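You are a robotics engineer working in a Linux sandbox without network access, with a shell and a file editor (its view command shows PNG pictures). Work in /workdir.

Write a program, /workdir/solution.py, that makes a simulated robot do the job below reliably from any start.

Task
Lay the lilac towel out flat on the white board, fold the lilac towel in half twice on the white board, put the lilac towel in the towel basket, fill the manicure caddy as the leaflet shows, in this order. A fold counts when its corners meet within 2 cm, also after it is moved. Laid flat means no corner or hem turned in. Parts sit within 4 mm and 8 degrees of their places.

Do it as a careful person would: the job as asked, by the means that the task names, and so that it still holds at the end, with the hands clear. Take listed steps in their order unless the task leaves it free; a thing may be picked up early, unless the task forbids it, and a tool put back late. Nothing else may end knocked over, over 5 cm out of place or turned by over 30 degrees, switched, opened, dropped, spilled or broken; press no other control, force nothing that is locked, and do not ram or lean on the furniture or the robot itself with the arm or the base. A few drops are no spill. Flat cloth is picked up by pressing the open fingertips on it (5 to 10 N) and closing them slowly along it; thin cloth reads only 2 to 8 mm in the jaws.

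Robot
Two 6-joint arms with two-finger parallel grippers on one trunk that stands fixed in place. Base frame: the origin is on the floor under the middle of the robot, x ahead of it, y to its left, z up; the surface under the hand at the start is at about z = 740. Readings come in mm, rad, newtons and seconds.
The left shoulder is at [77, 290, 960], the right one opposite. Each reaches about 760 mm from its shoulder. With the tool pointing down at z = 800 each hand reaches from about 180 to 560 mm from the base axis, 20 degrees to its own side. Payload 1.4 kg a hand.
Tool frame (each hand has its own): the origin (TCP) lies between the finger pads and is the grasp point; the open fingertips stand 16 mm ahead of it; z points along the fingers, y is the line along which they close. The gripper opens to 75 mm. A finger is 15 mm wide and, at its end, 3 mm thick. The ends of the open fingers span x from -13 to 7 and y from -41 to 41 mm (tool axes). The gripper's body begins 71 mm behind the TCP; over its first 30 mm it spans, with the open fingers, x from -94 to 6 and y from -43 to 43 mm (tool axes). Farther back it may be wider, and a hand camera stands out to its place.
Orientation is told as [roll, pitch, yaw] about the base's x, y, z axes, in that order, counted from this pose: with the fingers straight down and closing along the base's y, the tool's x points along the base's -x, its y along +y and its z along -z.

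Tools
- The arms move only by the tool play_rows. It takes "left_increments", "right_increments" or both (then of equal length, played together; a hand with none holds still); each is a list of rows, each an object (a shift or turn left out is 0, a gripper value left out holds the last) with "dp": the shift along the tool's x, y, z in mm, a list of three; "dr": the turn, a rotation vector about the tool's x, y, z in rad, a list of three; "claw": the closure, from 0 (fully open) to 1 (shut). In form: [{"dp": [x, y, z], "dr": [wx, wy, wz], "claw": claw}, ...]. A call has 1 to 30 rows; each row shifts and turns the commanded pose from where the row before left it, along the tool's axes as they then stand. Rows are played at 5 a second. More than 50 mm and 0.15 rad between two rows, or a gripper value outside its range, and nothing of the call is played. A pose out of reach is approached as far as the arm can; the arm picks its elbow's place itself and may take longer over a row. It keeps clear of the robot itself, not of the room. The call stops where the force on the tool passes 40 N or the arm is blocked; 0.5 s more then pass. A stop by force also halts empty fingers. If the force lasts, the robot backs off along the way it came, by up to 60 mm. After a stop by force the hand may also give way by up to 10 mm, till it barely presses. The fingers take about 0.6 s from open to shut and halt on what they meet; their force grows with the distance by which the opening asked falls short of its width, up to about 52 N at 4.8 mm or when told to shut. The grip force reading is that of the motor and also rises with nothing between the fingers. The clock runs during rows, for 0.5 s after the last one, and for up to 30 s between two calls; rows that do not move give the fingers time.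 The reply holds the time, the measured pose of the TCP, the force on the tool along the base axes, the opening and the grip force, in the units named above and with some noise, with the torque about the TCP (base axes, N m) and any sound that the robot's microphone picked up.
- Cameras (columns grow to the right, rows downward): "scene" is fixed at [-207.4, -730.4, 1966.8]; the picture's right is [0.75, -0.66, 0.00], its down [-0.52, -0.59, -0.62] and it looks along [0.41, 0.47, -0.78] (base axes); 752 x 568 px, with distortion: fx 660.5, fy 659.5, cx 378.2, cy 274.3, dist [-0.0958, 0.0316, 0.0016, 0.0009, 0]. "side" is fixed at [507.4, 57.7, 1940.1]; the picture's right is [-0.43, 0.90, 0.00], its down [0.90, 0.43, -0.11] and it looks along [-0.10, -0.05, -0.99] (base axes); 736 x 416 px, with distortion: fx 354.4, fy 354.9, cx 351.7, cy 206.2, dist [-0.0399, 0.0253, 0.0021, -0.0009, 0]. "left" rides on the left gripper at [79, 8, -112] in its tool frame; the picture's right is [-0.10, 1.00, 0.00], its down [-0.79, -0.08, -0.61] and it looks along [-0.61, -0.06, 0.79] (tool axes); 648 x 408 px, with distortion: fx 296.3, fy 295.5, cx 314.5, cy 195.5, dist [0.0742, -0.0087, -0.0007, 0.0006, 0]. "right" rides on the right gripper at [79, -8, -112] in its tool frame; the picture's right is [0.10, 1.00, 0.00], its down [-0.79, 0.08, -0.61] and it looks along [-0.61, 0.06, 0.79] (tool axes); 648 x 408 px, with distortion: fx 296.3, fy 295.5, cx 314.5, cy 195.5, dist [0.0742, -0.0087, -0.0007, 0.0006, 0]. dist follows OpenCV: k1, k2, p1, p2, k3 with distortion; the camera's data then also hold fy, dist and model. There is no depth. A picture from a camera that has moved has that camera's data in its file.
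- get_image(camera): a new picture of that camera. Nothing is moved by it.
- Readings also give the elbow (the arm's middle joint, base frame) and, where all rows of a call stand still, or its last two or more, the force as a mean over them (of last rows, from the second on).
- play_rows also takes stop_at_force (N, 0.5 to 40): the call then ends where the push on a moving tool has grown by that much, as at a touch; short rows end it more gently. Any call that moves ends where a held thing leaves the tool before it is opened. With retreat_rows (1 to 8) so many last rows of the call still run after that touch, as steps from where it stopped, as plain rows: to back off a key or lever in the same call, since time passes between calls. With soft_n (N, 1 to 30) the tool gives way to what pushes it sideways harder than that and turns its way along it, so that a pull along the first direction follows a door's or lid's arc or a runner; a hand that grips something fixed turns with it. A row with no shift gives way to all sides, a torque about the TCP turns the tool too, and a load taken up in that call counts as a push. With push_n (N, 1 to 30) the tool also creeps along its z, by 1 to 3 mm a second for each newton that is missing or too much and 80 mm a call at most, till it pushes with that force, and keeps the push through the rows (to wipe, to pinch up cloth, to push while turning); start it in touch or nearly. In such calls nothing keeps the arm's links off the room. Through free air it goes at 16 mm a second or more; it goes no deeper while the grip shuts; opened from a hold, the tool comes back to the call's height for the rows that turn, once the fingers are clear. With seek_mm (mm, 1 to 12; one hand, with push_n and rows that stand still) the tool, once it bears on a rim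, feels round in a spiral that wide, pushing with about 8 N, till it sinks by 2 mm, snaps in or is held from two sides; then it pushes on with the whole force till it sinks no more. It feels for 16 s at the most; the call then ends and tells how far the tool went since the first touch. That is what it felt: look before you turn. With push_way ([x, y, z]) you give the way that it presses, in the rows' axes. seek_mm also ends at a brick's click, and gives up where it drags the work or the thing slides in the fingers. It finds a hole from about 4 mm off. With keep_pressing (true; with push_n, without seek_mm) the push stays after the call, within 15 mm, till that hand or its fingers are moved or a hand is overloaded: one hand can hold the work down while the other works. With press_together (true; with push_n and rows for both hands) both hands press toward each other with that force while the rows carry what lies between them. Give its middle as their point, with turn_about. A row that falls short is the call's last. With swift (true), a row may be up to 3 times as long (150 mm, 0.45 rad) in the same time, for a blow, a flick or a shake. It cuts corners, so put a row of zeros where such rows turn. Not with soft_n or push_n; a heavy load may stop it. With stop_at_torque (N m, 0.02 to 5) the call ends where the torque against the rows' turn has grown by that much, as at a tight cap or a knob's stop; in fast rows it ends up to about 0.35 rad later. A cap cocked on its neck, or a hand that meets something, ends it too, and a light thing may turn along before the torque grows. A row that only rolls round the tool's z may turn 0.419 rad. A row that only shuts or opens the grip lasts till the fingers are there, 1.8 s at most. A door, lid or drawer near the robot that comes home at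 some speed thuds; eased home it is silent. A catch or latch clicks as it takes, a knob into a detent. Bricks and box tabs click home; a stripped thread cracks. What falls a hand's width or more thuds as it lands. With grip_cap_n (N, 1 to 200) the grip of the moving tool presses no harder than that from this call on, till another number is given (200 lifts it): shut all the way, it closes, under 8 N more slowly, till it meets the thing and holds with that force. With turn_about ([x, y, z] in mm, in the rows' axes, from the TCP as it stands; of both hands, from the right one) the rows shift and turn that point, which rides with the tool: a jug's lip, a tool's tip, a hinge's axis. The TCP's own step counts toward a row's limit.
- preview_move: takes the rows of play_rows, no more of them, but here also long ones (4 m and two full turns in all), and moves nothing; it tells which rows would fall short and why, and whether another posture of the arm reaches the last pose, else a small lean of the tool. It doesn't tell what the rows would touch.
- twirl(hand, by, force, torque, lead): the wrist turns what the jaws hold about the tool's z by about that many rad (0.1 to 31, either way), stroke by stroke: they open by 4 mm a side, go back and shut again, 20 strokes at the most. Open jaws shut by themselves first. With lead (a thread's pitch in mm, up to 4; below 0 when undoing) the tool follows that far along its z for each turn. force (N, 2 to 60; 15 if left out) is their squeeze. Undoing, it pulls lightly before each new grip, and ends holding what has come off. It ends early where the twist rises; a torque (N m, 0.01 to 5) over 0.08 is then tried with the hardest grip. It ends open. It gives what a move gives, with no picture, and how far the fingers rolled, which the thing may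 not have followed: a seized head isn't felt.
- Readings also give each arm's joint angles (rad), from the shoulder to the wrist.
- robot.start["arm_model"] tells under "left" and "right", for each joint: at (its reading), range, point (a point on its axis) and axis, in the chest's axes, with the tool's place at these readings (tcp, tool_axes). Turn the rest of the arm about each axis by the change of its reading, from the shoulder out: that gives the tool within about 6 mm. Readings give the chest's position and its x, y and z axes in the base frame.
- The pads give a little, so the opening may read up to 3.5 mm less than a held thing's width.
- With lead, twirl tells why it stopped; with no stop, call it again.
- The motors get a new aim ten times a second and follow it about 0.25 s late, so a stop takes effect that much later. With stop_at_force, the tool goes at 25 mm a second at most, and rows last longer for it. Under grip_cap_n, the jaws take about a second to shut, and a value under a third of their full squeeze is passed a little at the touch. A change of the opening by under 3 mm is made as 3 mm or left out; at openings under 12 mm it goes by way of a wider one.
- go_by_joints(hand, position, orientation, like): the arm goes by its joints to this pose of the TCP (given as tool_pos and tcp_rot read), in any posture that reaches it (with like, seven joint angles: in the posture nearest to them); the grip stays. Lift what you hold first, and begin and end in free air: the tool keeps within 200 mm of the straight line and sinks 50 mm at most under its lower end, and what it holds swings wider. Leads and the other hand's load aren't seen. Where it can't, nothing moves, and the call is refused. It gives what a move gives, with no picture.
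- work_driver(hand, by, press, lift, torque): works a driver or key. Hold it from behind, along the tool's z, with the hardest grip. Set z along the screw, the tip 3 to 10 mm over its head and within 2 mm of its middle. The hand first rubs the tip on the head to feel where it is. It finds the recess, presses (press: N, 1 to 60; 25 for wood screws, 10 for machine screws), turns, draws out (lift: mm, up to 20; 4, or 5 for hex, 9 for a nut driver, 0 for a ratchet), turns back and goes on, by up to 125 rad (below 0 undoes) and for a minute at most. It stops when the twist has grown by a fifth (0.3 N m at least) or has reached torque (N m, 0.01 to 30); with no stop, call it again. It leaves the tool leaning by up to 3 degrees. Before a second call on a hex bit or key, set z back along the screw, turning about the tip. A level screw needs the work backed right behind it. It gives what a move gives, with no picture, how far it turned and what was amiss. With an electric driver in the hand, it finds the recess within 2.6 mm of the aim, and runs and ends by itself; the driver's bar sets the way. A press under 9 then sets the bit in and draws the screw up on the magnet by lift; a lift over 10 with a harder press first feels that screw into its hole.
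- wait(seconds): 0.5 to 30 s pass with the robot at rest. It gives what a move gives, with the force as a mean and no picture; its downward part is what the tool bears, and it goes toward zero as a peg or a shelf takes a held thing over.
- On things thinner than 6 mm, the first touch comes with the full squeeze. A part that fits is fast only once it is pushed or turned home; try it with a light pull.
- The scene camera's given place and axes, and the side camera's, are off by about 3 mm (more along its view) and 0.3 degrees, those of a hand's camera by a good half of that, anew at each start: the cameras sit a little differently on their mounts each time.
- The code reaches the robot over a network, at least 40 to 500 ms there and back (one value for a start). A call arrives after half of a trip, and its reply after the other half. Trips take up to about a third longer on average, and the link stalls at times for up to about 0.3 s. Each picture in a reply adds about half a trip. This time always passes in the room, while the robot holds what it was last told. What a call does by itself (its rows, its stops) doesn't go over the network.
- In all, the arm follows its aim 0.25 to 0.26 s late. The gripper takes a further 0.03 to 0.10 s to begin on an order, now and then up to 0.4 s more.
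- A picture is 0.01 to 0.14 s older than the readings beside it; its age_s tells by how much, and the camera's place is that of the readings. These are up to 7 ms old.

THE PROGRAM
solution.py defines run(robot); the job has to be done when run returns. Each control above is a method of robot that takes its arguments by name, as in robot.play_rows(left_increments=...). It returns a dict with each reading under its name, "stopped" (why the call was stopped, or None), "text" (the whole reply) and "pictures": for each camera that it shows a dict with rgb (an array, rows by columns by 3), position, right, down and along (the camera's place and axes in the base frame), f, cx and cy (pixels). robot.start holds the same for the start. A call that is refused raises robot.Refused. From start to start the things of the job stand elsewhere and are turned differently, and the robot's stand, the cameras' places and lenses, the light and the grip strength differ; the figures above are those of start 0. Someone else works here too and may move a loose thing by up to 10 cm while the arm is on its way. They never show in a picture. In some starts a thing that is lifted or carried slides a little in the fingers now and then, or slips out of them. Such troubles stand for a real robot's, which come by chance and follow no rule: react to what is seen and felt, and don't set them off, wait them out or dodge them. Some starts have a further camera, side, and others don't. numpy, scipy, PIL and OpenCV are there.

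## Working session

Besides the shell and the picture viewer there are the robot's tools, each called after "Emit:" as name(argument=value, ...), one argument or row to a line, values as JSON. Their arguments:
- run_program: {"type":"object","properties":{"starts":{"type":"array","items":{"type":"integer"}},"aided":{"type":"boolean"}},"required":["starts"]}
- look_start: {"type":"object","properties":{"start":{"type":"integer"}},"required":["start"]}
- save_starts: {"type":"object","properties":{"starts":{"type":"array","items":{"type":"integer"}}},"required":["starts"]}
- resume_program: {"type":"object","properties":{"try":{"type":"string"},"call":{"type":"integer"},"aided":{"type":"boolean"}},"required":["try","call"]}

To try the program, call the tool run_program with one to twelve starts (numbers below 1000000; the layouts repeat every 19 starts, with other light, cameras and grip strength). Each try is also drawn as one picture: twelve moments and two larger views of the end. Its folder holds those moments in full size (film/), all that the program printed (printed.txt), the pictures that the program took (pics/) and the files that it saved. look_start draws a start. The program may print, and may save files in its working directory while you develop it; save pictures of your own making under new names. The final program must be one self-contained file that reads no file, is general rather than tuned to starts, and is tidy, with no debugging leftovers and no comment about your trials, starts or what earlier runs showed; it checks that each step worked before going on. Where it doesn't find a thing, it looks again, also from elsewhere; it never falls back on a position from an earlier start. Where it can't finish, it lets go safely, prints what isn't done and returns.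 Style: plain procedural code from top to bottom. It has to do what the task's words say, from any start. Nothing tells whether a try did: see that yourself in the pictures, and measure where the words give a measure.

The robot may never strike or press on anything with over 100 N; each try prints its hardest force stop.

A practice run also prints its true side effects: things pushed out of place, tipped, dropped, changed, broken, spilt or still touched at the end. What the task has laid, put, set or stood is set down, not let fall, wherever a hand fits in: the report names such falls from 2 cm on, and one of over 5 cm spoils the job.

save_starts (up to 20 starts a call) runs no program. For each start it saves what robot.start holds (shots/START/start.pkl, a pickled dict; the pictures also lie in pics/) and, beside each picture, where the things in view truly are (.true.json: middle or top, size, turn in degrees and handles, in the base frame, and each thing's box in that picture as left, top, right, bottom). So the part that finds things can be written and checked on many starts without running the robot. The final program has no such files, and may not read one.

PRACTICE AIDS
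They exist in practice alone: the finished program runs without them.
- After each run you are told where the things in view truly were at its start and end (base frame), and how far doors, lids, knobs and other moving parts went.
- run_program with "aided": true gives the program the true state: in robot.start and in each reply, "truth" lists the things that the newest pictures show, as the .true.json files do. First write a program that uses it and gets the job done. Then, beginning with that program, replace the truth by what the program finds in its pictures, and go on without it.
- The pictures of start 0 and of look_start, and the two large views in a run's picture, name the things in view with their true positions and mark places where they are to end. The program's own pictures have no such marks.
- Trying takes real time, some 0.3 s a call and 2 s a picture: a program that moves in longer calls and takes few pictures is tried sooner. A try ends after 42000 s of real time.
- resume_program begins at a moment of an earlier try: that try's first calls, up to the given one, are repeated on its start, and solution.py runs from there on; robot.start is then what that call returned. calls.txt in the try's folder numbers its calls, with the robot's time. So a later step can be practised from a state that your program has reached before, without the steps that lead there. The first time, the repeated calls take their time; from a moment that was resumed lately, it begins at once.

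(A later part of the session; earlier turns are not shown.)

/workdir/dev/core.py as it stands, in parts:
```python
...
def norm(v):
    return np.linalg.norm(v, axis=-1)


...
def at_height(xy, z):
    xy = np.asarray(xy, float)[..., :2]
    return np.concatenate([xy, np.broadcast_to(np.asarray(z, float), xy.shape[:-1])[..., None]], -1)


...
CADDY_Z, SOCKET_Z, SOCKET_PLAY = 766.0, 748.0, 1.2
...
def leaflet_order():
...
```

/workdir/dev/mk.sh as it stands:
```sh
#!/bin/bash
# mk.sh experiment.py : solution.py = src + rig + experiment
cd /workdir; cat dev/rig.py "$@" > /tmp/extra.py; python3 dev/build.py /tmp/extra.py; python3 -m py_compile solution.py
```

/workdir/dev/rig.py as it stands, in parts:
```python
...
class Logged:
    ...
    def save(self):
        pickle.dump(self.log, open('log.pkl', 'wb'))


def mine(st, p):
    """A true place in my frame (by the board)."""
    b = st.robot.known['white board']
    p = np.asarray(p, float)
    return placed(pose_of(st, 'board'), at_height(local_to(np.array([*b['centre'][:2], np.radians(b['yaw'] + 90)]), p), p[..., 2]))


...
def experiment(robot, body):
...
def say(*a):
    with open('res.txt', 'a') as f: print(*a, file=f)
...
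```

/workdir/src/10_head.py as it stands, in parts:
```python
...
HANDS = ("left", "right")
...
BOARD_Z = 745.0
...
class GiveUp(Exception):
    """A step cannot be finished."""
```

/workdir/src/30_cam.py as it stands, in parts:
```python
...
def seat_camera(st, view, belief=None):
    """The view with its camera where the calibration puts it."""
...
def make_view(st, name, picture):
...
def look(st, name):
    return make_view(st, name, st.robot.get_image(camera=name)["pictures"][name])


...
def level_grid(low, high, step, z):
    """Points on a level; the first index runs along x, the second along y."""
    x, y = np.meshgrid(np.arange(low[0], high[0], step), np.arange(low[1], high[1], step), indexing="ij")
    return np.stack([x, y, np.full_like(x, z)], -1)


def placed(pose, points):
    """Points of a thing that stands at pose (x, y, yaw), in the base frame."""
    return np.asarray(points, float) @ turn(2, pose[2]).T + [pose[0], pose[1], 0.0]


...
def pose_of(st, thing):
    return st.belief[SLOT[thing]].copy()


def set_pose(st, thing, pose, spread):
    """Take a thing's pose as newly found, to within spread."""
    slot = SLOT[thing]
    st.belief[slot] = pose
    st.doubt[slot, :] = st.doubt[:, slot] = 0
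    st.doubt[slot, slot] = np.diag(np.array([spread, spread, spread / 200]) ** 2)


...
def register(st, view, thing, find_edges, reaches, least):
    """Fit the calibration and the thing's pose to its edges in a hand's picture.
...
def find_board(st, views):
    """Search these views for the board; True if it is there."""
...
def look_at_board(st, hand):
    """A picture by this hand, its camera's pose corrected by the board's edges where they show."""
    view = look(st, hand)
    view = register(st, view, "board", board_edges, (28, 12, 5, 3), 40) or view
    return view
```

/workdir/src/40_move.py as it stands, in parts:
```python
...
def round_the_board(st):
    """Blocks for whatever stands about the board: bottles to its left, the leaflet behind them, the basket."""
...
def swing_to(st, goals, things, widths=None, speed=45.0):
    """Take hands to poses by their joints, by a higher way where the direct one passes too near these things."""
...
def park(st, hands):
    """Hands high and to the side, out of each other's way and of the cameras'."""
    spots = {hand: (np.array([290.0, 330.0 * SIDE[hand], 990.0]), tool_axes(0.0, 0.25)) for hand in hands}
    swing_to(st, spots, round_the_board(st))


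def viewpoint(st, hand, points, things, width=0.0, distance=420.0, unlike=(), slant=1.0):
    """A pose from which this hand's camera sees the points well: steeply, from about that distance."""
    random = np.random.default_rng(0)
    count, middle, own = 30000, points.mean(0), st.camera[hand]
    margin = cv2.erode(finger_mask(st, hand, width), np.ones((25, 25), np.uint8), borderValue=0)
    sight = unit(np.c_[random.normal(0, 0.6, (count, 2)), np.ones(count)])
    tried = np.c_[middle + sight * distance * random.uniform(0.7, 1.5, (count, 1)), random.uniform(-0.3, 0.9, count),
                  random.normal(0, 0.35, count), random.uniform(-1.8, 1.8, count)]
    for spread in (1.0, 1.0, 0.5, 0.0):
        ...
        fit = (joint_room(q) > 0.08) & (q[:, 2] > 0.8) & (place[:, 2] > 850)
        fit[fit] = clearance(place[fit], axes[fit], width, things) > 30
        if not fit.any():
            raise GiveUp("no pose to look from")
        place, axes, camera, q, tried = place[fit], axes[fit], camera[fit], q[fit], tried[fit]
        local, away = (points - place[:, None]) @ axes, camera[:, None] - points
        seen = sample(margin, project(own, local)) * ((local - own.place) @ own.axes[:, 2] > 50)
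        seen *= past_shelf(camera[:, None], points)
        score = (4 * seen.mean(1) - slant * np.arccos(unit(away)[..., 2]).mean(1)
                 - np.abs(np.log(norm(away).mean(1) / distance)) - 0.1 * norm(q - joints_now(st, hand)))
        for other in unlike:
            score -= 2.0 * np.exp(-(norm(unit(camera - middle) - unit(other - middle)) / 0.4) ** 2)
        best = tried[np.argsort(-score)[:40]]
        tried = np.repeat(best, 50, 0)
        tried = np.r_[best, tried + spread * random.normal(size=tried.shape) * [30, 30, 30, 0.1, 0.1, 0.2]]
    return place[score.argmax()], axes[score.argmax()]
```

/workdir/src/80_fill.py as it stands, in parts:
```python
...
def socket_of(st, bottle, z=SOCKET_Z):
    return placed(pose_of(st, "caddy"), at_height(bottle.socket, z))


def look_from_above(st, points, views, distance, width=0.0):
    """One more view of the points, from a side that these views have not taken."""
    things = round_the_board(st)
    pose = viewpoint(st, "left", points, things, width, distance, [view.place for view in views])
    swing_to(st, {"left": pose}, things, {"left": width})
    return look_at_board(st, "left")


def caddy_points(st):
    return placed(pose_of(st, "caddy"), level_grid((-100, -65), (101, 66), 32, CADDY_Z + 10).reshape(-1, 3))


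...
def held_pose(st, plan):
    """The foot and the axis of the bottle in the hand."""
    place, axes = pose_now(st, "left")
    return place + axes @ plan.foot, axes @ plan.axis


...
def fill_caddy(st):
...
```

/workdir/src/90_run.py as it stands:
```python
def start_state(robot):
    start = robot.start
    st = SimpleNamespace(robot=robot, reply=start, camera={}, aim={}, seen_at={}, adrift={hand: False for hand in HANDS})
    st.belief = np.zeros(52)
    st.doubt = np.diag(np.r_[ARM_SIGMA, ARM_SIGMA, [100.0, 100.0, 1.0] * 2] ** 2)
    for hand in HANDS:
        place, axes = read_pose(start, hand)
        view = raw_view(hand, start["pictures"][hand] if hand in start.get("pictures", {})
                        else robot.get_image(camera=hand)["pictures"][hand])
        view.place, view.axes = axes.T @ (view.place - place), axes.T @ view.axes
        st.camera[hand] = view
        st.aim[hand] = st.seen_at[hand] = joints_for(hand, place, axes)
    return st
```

```bash
cd /workdir; cat dev/e2.py dev/e3.py dev/e4.py
```

```text
def board_points(st):
    return placed(pose_of(st,'board'),level_grid((-200,-240),(201,241),80,745).reshape(-1,3))
def survey(st, hands):
    views=[]
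    for h in hands:
        swing_to(st,{h:viewpoint(st,h,board_points(st),round_the_board(st))},round_the_board(st),{h:0.0})
        views.append(look_at_board(st,h))
        park(st,[h])
    return views
def level_pose(st,h,spot,closing,width,spins=(0.0,),like=None):
    spin,side,pitch=[g.ravel() for g in np.meshgrid(np.array(spins),[-1,1],np.arange(-6,22)*0.05)]
    axes=tool_axes(bearing(closing)+spin+side*np.pi/2,pitch)
    cost=np.abs(pitch-0.35)+1.5*np.abs(spin)
    if like is not None: cost=cost+3*(axes[:,:,1]@like[:,1]<0)
    return least_costly(st,h,at_height(spot,BOARD_Z),axes,cost,round_the_board(st),width,0.07)
def pinch(st,poses,widths,force=7.0,rows=8,pics=False):
    things=round_the_board(st)
    above={h:leaning(st,h,p+R@FINGERTIP+75*UP,R,things,widths[h]) for h,(p,R) in poses.items()}
    swing_to(st,above,things,widths)
    for h in poses: look_at_board(st,h)
    near={h:(p+14*UP,R) for h,(p,R) in poses.items()}
    go(st,{h:[near[h]] for h in poses},18); e0={h:pose_now(st,h)[0]-near[h][0] for h in poses}
    settle(st,near,2.5,2); say('  near',e0,{h:pose_now(st,h)[0]-near[h][0] for h in poses})
    go(st,{h:[(p+3*UP,R)] for h,(p,R) in poses.items()},8)
    shift_aims(st,{h:pressing(h,joints_to_read(st,h,p+2*UP,R),-(force[h] if isinstance(force,dict) else force)*UP) for h,(p,R) in poses.items()},rows=3)
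    say('  pressed',{h:(pose_now(st,h)[0]-poses[h][0],st.reply[h+'_force'][2]) for h in poses})
    if pics:
        for h in poses: look(st,h)
    set_jaws(st,{h:0.0 for h in poses},rows)
def release(st,hands,back,width=35.0):
    things=round_the_board(st)
    set_jaws(st,{h:width for h in hands},2)
    way={}
    for h in hands:
        p,R=pose_now(st,h); way[h]=[(p+22*UP+np.r_[back[h],0]*14,R),leaning(st,h,tip_now(st,h)+90*UP+np.r_[back[h],0]*20,R,things)]
    go(st,way,25)
def one_hand(st):
    h='right'; B=pose_of(st,'board'); things=round_the_board(st)
    for attempt in range(3):
        c=own_corners(st)[1]; d=heading(np.radians(22)+B[2])
        pinch(st,{h:level_pose(st,h,c[:2]+18*d,heading(bearing(d)+np.pi/2),60)[1]},{h:60.0})
        p,R=pose_now(st,h); ok=go(st,{h:[(p+30*UP,R),(p+100*UP,R)]},25); tell(st,'lift1',[h])
        if ok and st.reply[h+'_grip_width']>0.8: break
    a,b=placed(B,[-100,-150,0]),placed(B,[70,160,0])
    way=[leaning(st,h,at_height(a+(b-a)*s,z),R,things) for s,z in ((0,1155),(0.1,1075),(0.5,915),(0.85,790),(1,757))]
    go(st,{h:way[:1]},40); go(st,{h:way[1:]},30); tell(st,'laid1',[h])
    release(st,[h],{h:unit((b-a)[:2])*0}); park(st,[h])
def two_hands(st,pair,away):
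    B=pose_of(st,'board'); things=round_the_board(st); C=own_corners(st)
    i,j=sorted(pair,key=lambda n:-C[n][1]); tips={'left':C[i],'right':C[j]}
    centre=mine(st,st.robot.known['lilac towel']['centre']); poses={}; inward={}
    for h in HANDS:
        e=unit((tips[OTHER[h]]-tips[h])[:2]); n=np.array([-e[1],e[0]]); n*=np.sign(n@(centre-tips[h])[:2])
        d=unit(e+n) if tips[h][2]<750.5 else unit((centre-tips[h])[:2]); inward[h]=d
        best=(np.inf,None)
        for phi,depth in ((90,18),(68,19),(112,19),(45,24),(135,24),(0,20)):
            e2=heading(bearing(d)+np.radians(phi)); spot=tips[h][:2]+depth*d+(e2*np.sign(e2@d)*5 if phi in(45,135) else 0)
            c,P=level_pose(st,h,spot,e2,60); c+=abs(phi-90)/150
            if c<best[0]: best=(c,P,phi)
        poses[h]=best[1]; say('  pinch',h,best[2],best[0])
    pinch(st,poses,{h:60.0 for h in HANDS})
    now={h:pose_now(st,h) for h in HANDS}; span=tip_now(st,'left')-tip_now(st,'right'); half=norm(span)/2
    ok=go(st,{h:[(p+25*UP,R),leaning(st,h,tip_now(st,h)+100*UP,R,things)] for h,(p,R) in now.items()},25); tell(st,'lift2',HANDS)
    if not ok or min(st.reply[h+'_grip_width'] for h in HANDS)<0.8:
        go(st,{h:[(p+15*UP,R)] for h,(p,R) in now.items()},25); release(st,HANDS,{h:np.zeros(2) for h in HANDS}); park(st,HANDS); return False
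    spin=turn(2,wrap(B[2]+np.pi/2-bearing(span))); axes={h:spin@now[h][1] for h in HANDS}
    xc=np.clip((450-B[0])*0.35,-25,25); sg=-1 if away else 1
    def at(x,z,half): return {h:leaning(st,h,placed(B,[xc+sg*x,SIDE[h]*half,z]),axes[h],things) for h in HANDS}
    def path(*pts): 
        ps=[at(*p) for p in pts]; return {h:[p[h] for p in ps] for h in HANDS}
    go(st,path((60,1075,half-10)),35); tell(st,'hang',HANDS)
    for k in range(6):
        want=at(60,1075,half+8*k); go(st,{h:[want[h]] for h in HANDS},10)
        say('  stretch',round(2*(half+8*k)),round(norm(tip_now(st,'left')-tip_now(st,'right')),1),st.reply['left_force'],st.reply['right_force'],[st.reply[h+'_grip_width'] for h in HANDS])
        if 2*(half+8*k)-norm(tip_now(st,'left')-tip_now(st,'right'))>14: break
    half=norm(tip_now(st,'left')-tip_now(st,'right'))/2+1; say(own_corners(st).round().tolist()); look(st,'scene')
    go(st,path((150,1050,half)),30)
    go(st,path((135,1005,half),(30,915,half),(-75,810,half),(-115,768,half)),25)
    end={h:level_pose(st,h,placed(B,[xc-sg*130,SIDE[h]*half,0]),axes[h][:,1],35,np.arange(-10,11)*0.1,axes[h])[1] for h in HANDS}
    go(st,{h:[(end[h][0]+6*UP,end[h][1])] for h in HANDS},12); tell(st,'laid2',HANDS)
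    release(st,HANDS,{h:-sg*heading(B[2]) for h in HANDS}); park(st,HANDS); return True
def flat(st):
    C=own_corners(st); s=norm(C-np.roll(C,1,0))
    return st.robot.known['lilac towel']['lies_open']>0.93 and s.min()>265 and np.sort(s)[2]>345
def flat_test(st,rng,far):
    B=pose_of(st,'board'); things=round_the_board(st); C=own_corners(st); L=local_to(B,C); poses={}; widths={}; force={}; info={}; inward={}
    for h in HANDS:
        n=np.argmax(L@[1 if far else -1,SIDE[h]]); e1,e2=unit((C[(n+1)%4]-C[n])[:2]),unit((C[n-1]-C[n])[:2]); d=unit(e1+e2)
        for _ in range(40):
            phi=rng.choice([0,22,45,45,68,90,90,112,135,135,158]); D=rng.choice([14,22,30]); w=rng.choice([48.,60.,74.]); m=rng.choice([9,9,9,-6]); F=rng.choice([4.,7.,10.])
            e=heading(bearing(d)+np.radians(phi)); e*=np.sign(e@d+1e-6); s=np.arange(-80,80,0.5)
            pts=D*d+s[:,None]*e; on=s[(pts@e1>0)&(pts@e2>0)]
            mid=min(on[0]-m+w/2,(on[0]+on[-1])/2)
            c,P=level_pose(st,h,C[n][:2]+D*d+mid*e,e,w)
            if c<0.9: break
        else: continue
        poses[h]=P; widths[h]=w; force[h]=F; inward[h]=d
        info[h]=dict(n=int(n),far=far,phi=int(phi),D=int(D),w=float(w),m=int(m),F=float(F),chord=float(on[-1]-on[0]),pitch=round(float(np.arcsin(-P[1][2,0])),2),facing=round(float(-P[1][:2,0]@d),2),z0=float(C[n][2]),c0=C[n])
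    if not poses: return
    pinch(st,poses,widths,force,pics=True); now={h:pose_now(st,h) for h in poses}
    ok=go(st,{h:[(p+25*UP+np.r_[inward[h],0]*3,R),leaning(st,h,tip_now(st,h)+75*UP+np.r_[inward[h],0]*25,R,things)] for h,(p,R) in now.items()},20)
    for h in poses:
        p,R=pose_now(st,h); c=(own_corners(st)[info[h]['n']]-p)@R; info[h].update(stop=st.reply['stopped'] is not None and h in st.reply['stopped'],grip=st.reply[h+'_grip_width'],held=c.round().tolist(),pic=len(st.robot.log)); look(st,h)
    goal={}
    for h,(p,R) in now.items():
        goal[h]=(at_height(info[h]['c0'][:2]+8*inward[h],BOARD_Z+5)-R@FINGERTIP,R)
    go(st,{h:[(p+22*UP+np.r_[inward[h],0]*5,R),(p,R)] for h,(p,R) in goal.items()},15)
    release(st,list(poses),{h:-inward[h] for h in poses})
    for h in poses:
        c=own_corners(st)[info[h]['n']]-info[h].pop('c0'); info[h].update(back=[round(float(c[:2]@inward[h])),round(float(norm(c[:2]))),round(float(c[2]))],open=st.robot.known['lilac towel']['lies_open']); say('TEST',h,info[h])
def body(st):
    robot=st.robot; rng=np.random.default_rng(START)
    views=[make_view(st,n,p) for n,p in robot.start['pictures'].items()]
    if not find_board(st,views):
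        b=robot.known['white board']; set_pose(st,'board',[*b['centre'][:2],np.radians(b['yaw']+90)],10)
    for v in views:
        if v.name in HANDS: register(st,v,'board',board_edges,(28,12,5,3),40)
    park(st,HANDS); survey(st,HANDS); tell(st,'surveyed')
    one_hand(st); survey(st,HANDS); tell(st,'state'); say(own_corners(st).round().tolist()); robot.save()
    for k in range(3):
        C=own_corners(st); pair=(0,1)
        if k and norm(C[2]-C[3])>340 and (norm(C[0]-C[1])<340 or C[2][0]+C[3][0]<C[0][0]+C[1][0]): pair=(2,3)
        two_hands(st,pair,away=START%2 if k==0 else C[list(pair),0].mean()>C[:,0].mean())
        survey(st,HANDS); tell(st,'state'); say(own_corners(st).round().tolist()); robot.save()
        if flat(st): break
    else: return
    for k in range(6):
        flat_test(st,rng,k%2); robot.save()
        if st.robot.known['lilac towel']['lies_open']<0.85: break
    park(st,HANDS); survey(st,['right'])
def run(robot): experiment(robot,body)

def board_points(st):
    return placed(pose_of(st,'board'),level_grid((-200,-240),(201,241),80,745).reshape(-1,3))
def survey(st, hands, points=None):
    views=[]
    for h in hands:
        swing_to(st,{h:viewpoint(st,h,board_points(st) if points is None else points,round_the_board(st))},round_the_board(st),{h:0.0})
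        views.append(look_at_board(st,h))
        park(st,[h])
    return views
def show(st,tag,hands=()):
    B=pose_of(st,'board'); C=own_corners(st); st.robot.tag=tag
    say(tag,'#%d t=%.0f'%(len(st.robot.log),st.reply['t']),np.c_[local_to(B,C),C[:,2]-745].round().astype(int).tolist(),
        *['%s%s w%.1f'%(h[0],np.r_[local_to(B,tip_now(st,h)),tip_now(st,h)[2]-745].round().astype(int).tolist(),st.reply[h+'_grip_width']) for h in hands],
        {k:v for k,v in st.robot.known['lilac towel'].items() if k not in('name','centre','corners','own_corners','box')})
def level_pose(st,h,spot,closing,width,spins=(0.0,),best_pitch=0.25):
    spin,side,pitch=[g.ravel() for g in np.meshgrid(np.array(spins),[-1,1],np.arange(-6,22)*0.05)]
    axes=tool_axes(bearing(closing)+spin+side*np.pi/2,pitch)
    return least_costly(st,h,at_height(spot,BOARD_Z),axes,np.abs(pitch-best_pitch)+1.5*np.abs(spin),round_the_board(st),width,0.07)
def edge_plan(st,h,edge,inward,depth,margin=7,thick=3.0,sweep=1.0,best_pitch=0.15):
    """outer finger on the board beyond edge, inner finger depth inside"""
    width=depth+margin; mid=edge+inward*(depth-margin)/2
    R=level_pose(st,h,mid,inward,width,best_pitch=best_pitch)[1][1]
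    R=rot_of(np.cross(np.r_[inward,0],UP)*thick/width)@R
    end=mid+inward*sweep*(width/2-3)
    return SimpleNamespace(start=tip_pose(at_height(mid,BOARD_Z+thick/2),R),end=tip_pose(at_height(end,BOARD_Z+thick),R),width=width)
def straddle_plan(st,h,corner,d,depth,width):
    R=level_pose(st,h,corner+d*depth,heading(bearing(d)+np.pi/2),width)[1][1]
    P=tip_pose(at_height(corner+d*depth,BOARD_Z),R)
    return SimpleNamespace(start=P,end=P,width=width)
def pinch(st,plans,force=7.0,rows=8,high=14):
    things=round_the_board(st); widths={h:p.width for h,p in plans.items()}; poses={h:p.start for h,p in plans.items()}
    swing_to(st,{h:leaning(st,h,p+R@FINGERTIP+(60+high)*UP,R,things,widths[h]) for h,(p,R) in poses.items()},things,widths)
    for h in poses: look_at_board(st,h)
    near={h:(p+high*UP,R) for h,(p,R) in poses.items()}
    go(st,{h:[near[h]] for h in poses},18); settle(st,near,2.5,1)
    go(st,{h:[(p+3*UP,R)] for h,(p,R) in poses.items()},8)
    push=lambda h,P: pressing(h,joints_to_read(st,h,P[0]+1*UP,P[1]),-force*UP)
    shift_aims(st,{h:push(h,P) for h,P in poses.items()},rows=3); show(st,' pressed',plans)
    play(st,{h:np.linspace(st.aim[h],push(h,p.end),rows+1)[1:] for h,p in plans.items()},{h:np.linspace(p.width,0,rows+1)[1:] for h,p in plans.items()}); show(st,' pinched',plans)
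def carry_over(st,targets,apex,height,lean=0.0):
    things=round_the_board(st); way={}
    for h,t in targets.items():
        a=tip_now(st,h); R=pose_now(st,h)[1]; b=at_height(t,BOARD_Z+height); ax=np.cross(UP,unit((b-a)*[1,1,0]))
        way[h]=[leaning(st,h,a+(b-a)*s+apex*z*UP,rot_of(ax*lean*s)@R,things) for s,z in ((0.04,0.15),(0.25,0.68),(0.5,1),(0.8,0.55),(0.97,0.12),(1,0))]
    ok=go(st,{h:w[:3] for h,w in way.items()},14); show(st,' apex',targets)
    for h in targets: look(st,h)
    ok=go(st,{h:w[3:] for h,w in way.items()},12); settle(st,{h:w[-1] for h,w in way.items()},3,1); show(st,' over',targets)
    for h in targets: look(st,h)
def let_go(st,outward,width,steps):
    things=round_the_board(st)
    set_jaws(st,{h:width for h in outward},3); show(st,' opened',outward)
    for h in outward: look(st,h)
    go(st,{h:[leaning(st,h,tip_now(st,h)+np.r_[o*f,u],pose_now(st,h)[1],things,width) for f,u in steps] for h,o in outward.items()},14); show(st,' clear',outward)
    for h in outward: look(st,h)
def sorted_corners(st):
    C=own_corners(st); L=local_to(pose_of(st,'board'),C)
    return {(far,h):int(np.argmax(L@[1 if far else -1,SIDE[h]])) for far in(0,1) for h in HANDS}
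def body(st):
    V=[dict(kind='edge',d=55,m=7,out=((0,20),(45,40),(60,80)),w=40),dict(kind='straddle',D=16,W=50,out=((0,30),(0,80)),w=30),dict(kind='edge',d=36,m=7,out=((0,30),(0,80)),w=40)][RUN%3]; say(V)
    n=sorted_corners(st); C=own_corners(st)[:,:2]; plans={}; targets={}; outward={}
    for h in HANDS:
        a,b=C[n[0,h]],C[n[1,h]]; v=unit(b-a); u=unit(C[n[0,OTHER[h]]]-a); u2=unit(C[n[1,OTHER[h]]]-b); outward[h]=v
        if V['kind']=='edge': plans[h]=edge_plan(st,h,a+u*20,v,V['d'],V['m']); targets[h]=b+u2*20-v*V['d']
        else: plans[h]=straddle_plan(st,h,a,unit(u+v),V['D'],V['W']); targets[h]=b+unit(u2-v)*V['D']
    show(st,'flat'); pinch(st,plans)
    carry_over(st,targets,0.8*norm(targets['left']-tip_now(st,'left')[:2])/2,16)
    let_go(st,outward,V['w'],V['out']); park(st,HANDS); survey(st,HANDS); show(st,'FOLD1')
    C=own_corners(st); say('  errors',[(C[n[0,h]]-C[n[1,h]]).round().tolist() for h in HANDS]); st.robot.save()
    C=C[:,:2]; v=unit(outward['left']+outward['right']); u=unit(C[n[1,'left']]-C[n[1,'right']])
    ends={h:(C[n[0,h]]+C[n[1,h]])/2 for h in HANDS}; gap=abs((C[n[0,'right']]-C[n[1,'right']])@u)/2
    h='right'; d=55; inset=55
    pinch(st,{h:edge_plan(st,h,ends['right']-v*inset,u,d,7+gap,6.0,best_pitch=0.3)},9.0,high=25)
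    t=ends['left']-v*inset-u*d
    carry_over(st,{h:t},0.8*norm(t-tip_now(st,h)[:2])/2,30)
    let_go(st,{h:u},45,((0,20),(45,40),(60,80))); park(st,[h]); survey(st,HANDS); show(st,'FOLD2')
def run(robot): experiment(robot,body)

def board_points(st):
    return placed(pose_of(st,'board'),level_grid((-200,-240),(201,241),80,745).reshape(-1,3))
def survey(st, hands, points=None):
    views=[]
    for h in hands:
        swing_to(st,{h:viewpoint(st,h,board_points(st) if points is None else points,round_the_board(st))},round_the_board(st),{h:0.0})
        views.append(look_at_board(st,h))
        park(st,[h])
    return views
def show(st,tag,hands=()):
    B=pose_of(st,'board'); C=own_corners(st); st.robot.tag=tag
    say(tag,'#%d t=%.0f'%(len(st.robot.log),st.reply['t']),np.c_[local_to(B,C),C[:,2]-745].round().astype(int).tolist(),
        *['%s%s w%.1f'%(h[0],np.r_[local_to(B,tip_now(st,h)),tip_now(st,h)[2]-745].round().astype(int).tolist(),st.reply[h+'_grip_width']) for h in hands],
        {k:v for k,v in st.robot.known['lilac towel'].items() if k not in('name','centre','corners','own_corners','box')})
def level_pose(st,h,spot,closing,width,spins=(0.0,),best_pitch=0.25):
    spin,side,pitch=[g.ravel() for g in np.meshgrid(np.array(spins),[-1,1],np.arange(-6,22)*0.05)]
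    axes=tool_axes(bearing(closing)+spin+side*np.pi/2,pitch)
    return least_costly(st,h,at_height(spot,BOARD_Z),axes,np.abs(pitch-best_pitch)+1.5*np.abs(spin),round_the_board(st),width,0.07)
def edge_plan(st,h,edge,inward,depth,margin=7,thick=3.0,sweep=1.0,best_pitch=0.15):
    """outer finger on the board beyond edge, inner finger depth inside"""
    width=depth+margin; mid=edge+inward*(depth-margin)/2
    R=level_pose(st,h,mid,inward,width,best_pitch=best_pitch)[1][1]
    R=rot_of(np.cross(np.r_[inward,0],UP)*thick/width)@R
    end=mid+inward*sweep*(width/2-3)
    return SimpleNamespace(start=tip_pose(at_height(mid,BOARD_Z+thick/2),R),end=tip_pose(at_height(end,BOARD_Z+thick),R),width=width)
def straddle_plan(st,h,corner,d,depth,width):
    R=level_pose(st,h,corner+d*depth,heading(bearing(d)+np.pi/2),width)[1][1]
    P=tip_pose(at_height(corner+d*depth,BOARD_Z),R)
    return SimpleNamespace(start=P,end=P,width=width)
def pinch(st,plans,force=7.0,rows=8,high=14):
    things=round_the_board(st); widths={h:p.width for h,p in plans.items()}; poses={h:p.start for h,p in plans.items()}
    swing_to(st,{h:leaning(st,h,p+R@FINGERTIP+(60+high)*UP,R,things,widths[h]) for h,(p,R) in poses.items()},things,widths)
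    for h in poses: look_at_board(st,h)
    near={h:(p+high*UP,R) for h,(p,R) in poses.items()}
    go(st,{h:[near[h]] for h in poses},18); settle(st,near,2.5,1)
    go(st,{h:[(p+3*UP,R)] for h,(p,R) in poses.items()},8)
    push=lambda h,P: pressing(h,joints_to_read(st,h,P[0]+1*UP,P[1]),-force*UP)
    shift_aims(st,{h:push(h,P) for h,P in poses.items()},rows=3); show(st,' pressed',plans)
    play(st,{h:np.linspace(st.aim[h],push(h,p.end),rows+1)[1:] for h,p in plans.items()},{h:np.linspace(p.width,0,rows+1)[1:] for h,p in plans.items()}); show(st,' pinched',plans)
def carry_over(st,targets,apex,height,lean=0.0):
    things=round_the_board(st); way={}
    for h,t in targets.items():
        a=tip_now(st,h); R=pose_now(st,h)[1]; b=at_height(t,BOARD_Z+height); ax=np.cross(UP,unit((b-a)*[1,1,0]))
        way[h]=[leaning(st,h,a+(b-a)*s+apex*z*UP,rot_of(ax*lean*s)@R,things) for s,z in ((0.04,0.15),(0.25,0.68),(0.5,1),(0.8,0.55),(0.97,0.12),(1,0))]
    ok=go(st,{h:w[:3] for h,w in way.items()},14); show(st,' apex',targets)
    for h in targets: look(st,h)
    ok=go(st,{h:w[3:] for h,w in way.items()},12); settle(st,{h:w[-1] for h,w in way.items()},3,1); show(st,' over',targets)
    for h in targets: look(st,h)
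def let_go(st,outward,width,steps):
    things=round_the_board(st)
    set_jaws(st,{h:width for h in outward},3); show(st,' opened',outward)
    for h in outward: look(st,h)
    go(st,{h:[leaning(st,h,tip_now(st,h)+np.r_[o*f,u],pose_now(st,h)[1],things,width) for f,u in steps] for h,o in outward.items()},14); show(st,' clear',outward)
    for h in outward: look(st,h)
def sorted_corners(st):
    C=own_corners(st); L=local_to(pose_of(st,'board'),C)
    return {(far,h):int(np.argmax(L@[1 if far else -1,SIDE[h]])) for far in(0,1) for h in HANDS}

def stack_frame(st):
    t=st.robot.known['lilac towel']; C=own_corners(st)[:,:2].mean(0); K=mine(st,np.array(t['corners']))[:,:2]
    n=norm(K-C).argmin(); a,b=K[(n+1)%4]-K[n],K[n-1]-K[n]
    if norm(a)<norm(b): a,b=b,a
    return K[n],a,b
def spread(st):
    C=own_corners(st)[:,:2]; say('  spread',norm(C[:,None]-C).max().round(1),(C-C.mean(0)).round().tolist())
def move_stack(st,edge,inward,length,depth,goal,way,thick,floor=BOARD_Z):
    h='right'; things=round_the_board(st)
    pinch(st,{h:edge_plan(st,h,edge,inward,depth,8,thick,best_pitch=0.3)},10.0,high=45)
    a=tip_now(st,h); R=pose_now(st,h)[1]; L=length-depth; i3=np.r_[inward,0]
    go(st,{h:[leaning(st,h,a+i3*f+u*UP,R,things) for f,u in ((0,15),(0.3*L,0.7*L),(0.7*L,L+70))]},16); show(st,' hang',[h]); spread(st); look(st,'scene'); look(st,h)
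    R=turn(2,wrap(bearing(way)-bearing(inward)))@R; w3=np.r_[way,0]; end=at_height(goal,floor+24)+w3*(depth-length/2)
    P=[leaning(st,h,end+w3*f+u*UP,R,things) for f,u in ((L-5,L+45),(L-10,L-5),(0.62*L,0.72*L),(0.2*L,0.3*L),(0,0))]
    go(st,{h:P[:1]},25); go(st,{h:P[1:]},12); show(st,' laid',[h]); spread(st)
    let_go(st,{h:-way},45,((0,25),(0,80))); spread(st); park(st,[h]); survey(st,[h]); show(st,'MOVED')
def probe(st):
    rng=np.random.default_rng(0); out=[]
    for h in HANDS:
        swing_to(st,{h:(np.array([400.,170*SIDE[h],900]),tool_axes(0,0.1))},[],{h:40.})
        p0,R0=chain(h,st.aim[h])[:2]
        while len(out)<(250 if h=='left' else 500):
            tip=np.array([rng.uniform(200,330),rng.uniform(-60,300)*SIDE[h],rng.choice([745,760,820,900,1000,1080])]); R=tool_axes(rng.uniform(-2.2,1.0)*SIDE[h],rng.uniform(-0.3,0.6))@turn(0,rng.normal(0,0.1))
            p=tip-R@FINGERTIP; q=joints_for(h,p,R)
            if joint_room(q)<0.05 or clearance(p,R,40.,[])<-25 or clearance(p,R,40.,[])>90: continue
            r=st.robot.robot.preview_move(**{h+'_increments':[dict(dp=(R0.T@(p-p0)).tolist(),dr=vec_of(R0.T@R).tolist())]})
            out.append((h,q,r['text']))
        park(st,[h])
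    pickle.dump(out,open('probe.pkl','wb'))
def body(st):
    B=pose_of(st,'board'); spread(st); show(st,'begin')
    K,a,b=stack_frame(st); say(K,a,b); 
    if RUN%2:
        move_stack(st,K+a+b/2,-unit(a),norm(a),42,B[:2]+[-10,-20],heading(B[2]),12)
        K,a,b=stack_frame(st); say(K,a,b); probe(st)
    else:
        k=mine(st,st.robot.known['towel basket']['centre'])
        move_stack(st,K+b*0.4,unit(a),norm(a),50,k[:2],heading(0),12)
        c=mine(st,st.robot.known['manicure caddy']['centre']); pts=at_height(c[:2]+rectangle((150,200)),766); seen=[]
        for dist in (230,230,230,330):
            P=viewpoint(st,'left',pts,round_the_board(st),distance=dist,unlike=seen); swing_to(st,{'left':P},round_the_board(st),{'left':0.}); seen.append(look_at_board(st,'left').place)
        park(st,['left'])
def run(robot): experiment(robot,body)
```

```bash
cd /workdir; cat >> src/30_cam.py <<'EOF'
EOF
python3 - <<'EOF'
import re
p='/workdir/src/90_run.py'
s=open(p).read()
s='''# ---------------------------------------------------------------- the job

'''+s.rstrip('\n').replace('''    st.belief = np.zeros(52)
''','''    st.bottles, st.white = leaflet_order(), np.array([220.0, 205.0, 185.0])
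    st.belief = np.zeros(52)
''')+'\n'
open(p,'w').write(s)
p='/workdir/src/40_move.py'
s=open(p).read().rstrip('\n')+'''


def board_points(st):
    return placed(pose_of(st, "board"), level_grid((-200, -240), (201, 241), 80, BOARD_Z).reshape(-1, 3))


def look_over(st, hand, points, views=(), distance=420.0):
    """Take the hand to where it sees these points, from a side that these views have not taken, and look."""
    things = round_the_board(st)
    swing_to(st, {hand: viewpoint(st, hand, points, things, distance, [view.place for view in views])}, things, {hand: 0.0})
    return look_at_board(st, hand)


def locate_board(st, views):
    """Find the board in these views, else in new ones of the table ahead."""
    for hand, ahead in (("left", 400.0), ("right", 400.0), ("left", 540.0), ("right", 540.0), (None, None)):
        if find_board(st, views):
            fitted = [register(st, seat_camera(st, view), "board", board_edges, (28, 12, 5, 3), 40)
                      for view in views if view.name in HANDS]
            if any(fitted) or hand is None:
                return
        else:
            set_pose(st, "board", (ahead or 0.0, 0.0, 0.0), 100.0)
        if hand:
            park(st, HANDS)
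            things = round_the_board(st)
            views = views + [look(st, "scene")]
            swing_to(st, {hand: viewpoint(st, hand, board_points(st), things)}, things, {hand: 0.0})
            views.append(look(st, hand))
    raise GiveUp("the white board is not to be seen")
'''
s=s.replace('def viewpoint(st, hand, points, things, width=0.0, distance=420.0, unlike=(), slant=1.0):','def viewpoint(st, hand, points, things, distance=420.0, unlike=(), width=0.0):').replace('- slant * np.arccos','- np.arccos')
open(p,'w').write(s)
p='/workdir/src/80_fill.py'
s=open(p).read()
a=s.index('def look_from_above'); b=s.index('def caddy_points')
s=s[:a]+s[b:]
s=s.replace('look_from_above(st, ','look_over(st, "left", ')
open(p,'w').write(s)
EOF
cat >> dev/rig.py <<'EOF'


DEPTH = [0]
def trace(name, after=None, before=None):
    """Log each call of a function of the program."""
    inner = globals()[name]
    def outer(st, *a, **k):
        n0, t0, tag = len(st.robot.log), st.reply['t'], st.robot.tag
        label = ' '.join([name] + [x if isinstance(x, str) else x.name for x in a if isinstance(x, str) or hasattr(x, 'socket')])
        st.robot.tag = label
        if before: say('  ' * DEPTH[0] + '> ' + label, before(st, *a, **k))
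        DEPTH[0] += 1
        try: r = inner(st, *a, **k)
        finally: DEPTH[0] -= 1; st.robot.tag = tag
        try: extra = after(st, r, *a, **k) if after else r
        except Exception as e: extra = 'log failed %r' % e
        if extra != 'quiet': say('  ' * DEPTH[0] + label, '#%d-%d t=%.0f+%.0f' % (n0, len(st.robot.log), t0, st.reply['t'] - t0), extra)
        if DEPTH[0] <= 1: st.robot.save()
        return r
    globals()[name] = outer


def ints(x): return np.round(x).astype(int).tolist()
def r1(x): return np.round(x, 1).tolist()
NAMES={'remover':'remover bottle','cuticle oil':'cuticle oil bottle','hand cream':'hand cream pot','base coat':'base coat bottle','red lacquer':'red lacquer bottle','plum lacquer':'plum lacquer bottle','top coat':'top coat bottle'}
def true_foot(st,b):
    t=st.robot.known[NAMES[b.name]]; return np.array([*t['centre'][:2],t['centre'][2]-b.height/2])
def true_hole(st,b):
    c=st.robot.known['manicure caddy']; return placed([*c['centre'][:2],np.radians(c['yaw'])],at_height(b.socket,CADDY_Z))
def rel(st,b): return r1(true_foot(st,b)-true_hole(st,b)), st.robot.known[NAMES[b.name]]['tilt']


def trace_bottles():
    trace('locate_board', lambda st, r, v: r1(pose_of(st, 'board')[:2] - st.robot.known['white board']['centre'][:2]))
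    trace('survey_kit', lambda st, r: (r1(pose_of(st, 'caddy')[:2] - mine(st, st.robot.known['manicure caddy']['centre'])[:2]),
          [None if b.foot is None else int(norm((b.foot - mine(st, true_foot(st, b)))[:2])) for b in st.bottles]))
    trace('take_bottle', lambda st, r, b, p, t: (r, 'hold', p.hold, 'lean %.2f tilt %.1f' % (np.arccos(-p.take[2, 2]), p.tilt), st.reply['left_grip_width'], st.reply['left_grip_force']))
    trace('look_with_bottle', lambda st, r, b, p, *a: (bool(r[0]), bool(r[1]), 'belief', r1(held_pose(st, p)[0] - socket_of(st, b, CADDY_Z)), 'true', rel(st, b)))
    trace('seat_bottle', lambda st, r, b, p: (r, rel(st, b)))
    trace('stand_bottle', lambda st, r, b, *a: rel(st, b))
    trace('in_socket', lambda st, r, b, v: 'quiet' if r else (len(v), rel(st, b)))
    trace('fill_socket', lambda st, r, b: '')
    trace('fill_caddy', lambda st, r: [rel(st, b) for b in st.bottles])
EOF
sed -i 's/        traceback.print_exc(file=__import__(.sys.).stdout)/        say(traceback.format_exc())/' dev/rig.py
cat > dev/e6.py <<'EOF'
trace_bottles()
def body(st):
    locate_board(st,[make_view(st,n,p) for n,p in st.robot.start['pictures'].items()])
    park(st,HANDS); v=[]
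    for k in range(2): v.append(look_over(st,'left',board_points(st),v))
    fill_caddy(st); park(st,['left'])
def run(robot): experiment(robot,body)
EOF
cat dev/build.py; dev/mk.sh dev/e6.py; RUN=12 python3 dev/fake.py 3; cat /tmp/fake_start3/res.txt | tail -20
```

```text
import glob,sys
def source(upto='99'):
    return ''.join(open(f).read() for f in sorted(glob.glob('/workdir/src/*.py')) if f.split('/')[-1][:2]<=upto)
if __name__=='__main__':
    s=source(sys.argv[2] if len(sys.argv)>2 else '99')
    open('/workdir/dev/core.py','w').write(s)
    if len(sys.argv)>1:
        open('/workdir/solution.py','w').write(s+(open(sys.argv[1]).read() if sys.argv[1]!='-' else ''))
Traceback (most recent call last):
  File "/workdir/solution.py", line 1458, in experiment
    body(st)
    ~~~~^^^^
  File "/workdir/solution.py", line 1517, in body
    fill_caddy(st); park(st,['left'])
    ~~~~~~~~~~^^^^
  File "/workdir/solution.py", line 1481, in outer
    try: r = inner(st, *a, **k)
             ~~~~~^^^^^^^^^^^^^
  File "/workdir/solution.py", line 1330, in fill_caddy
    survey_kit(st)
    ~~~~~~~~~~^^^^
  File "/workdir/solution.py", line 1481, in outer
    try: r = inner(st, *a, **k)
             ~~~~~^^^^^^^^^^^^^
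  File "/workdir/solution.py", line 1092, in survey_kit
    raise GiveUp("neither the caddy nor its bottles are to be seen")
sol.GiveUp: neither the caddy nor its bottles are to be seen
```

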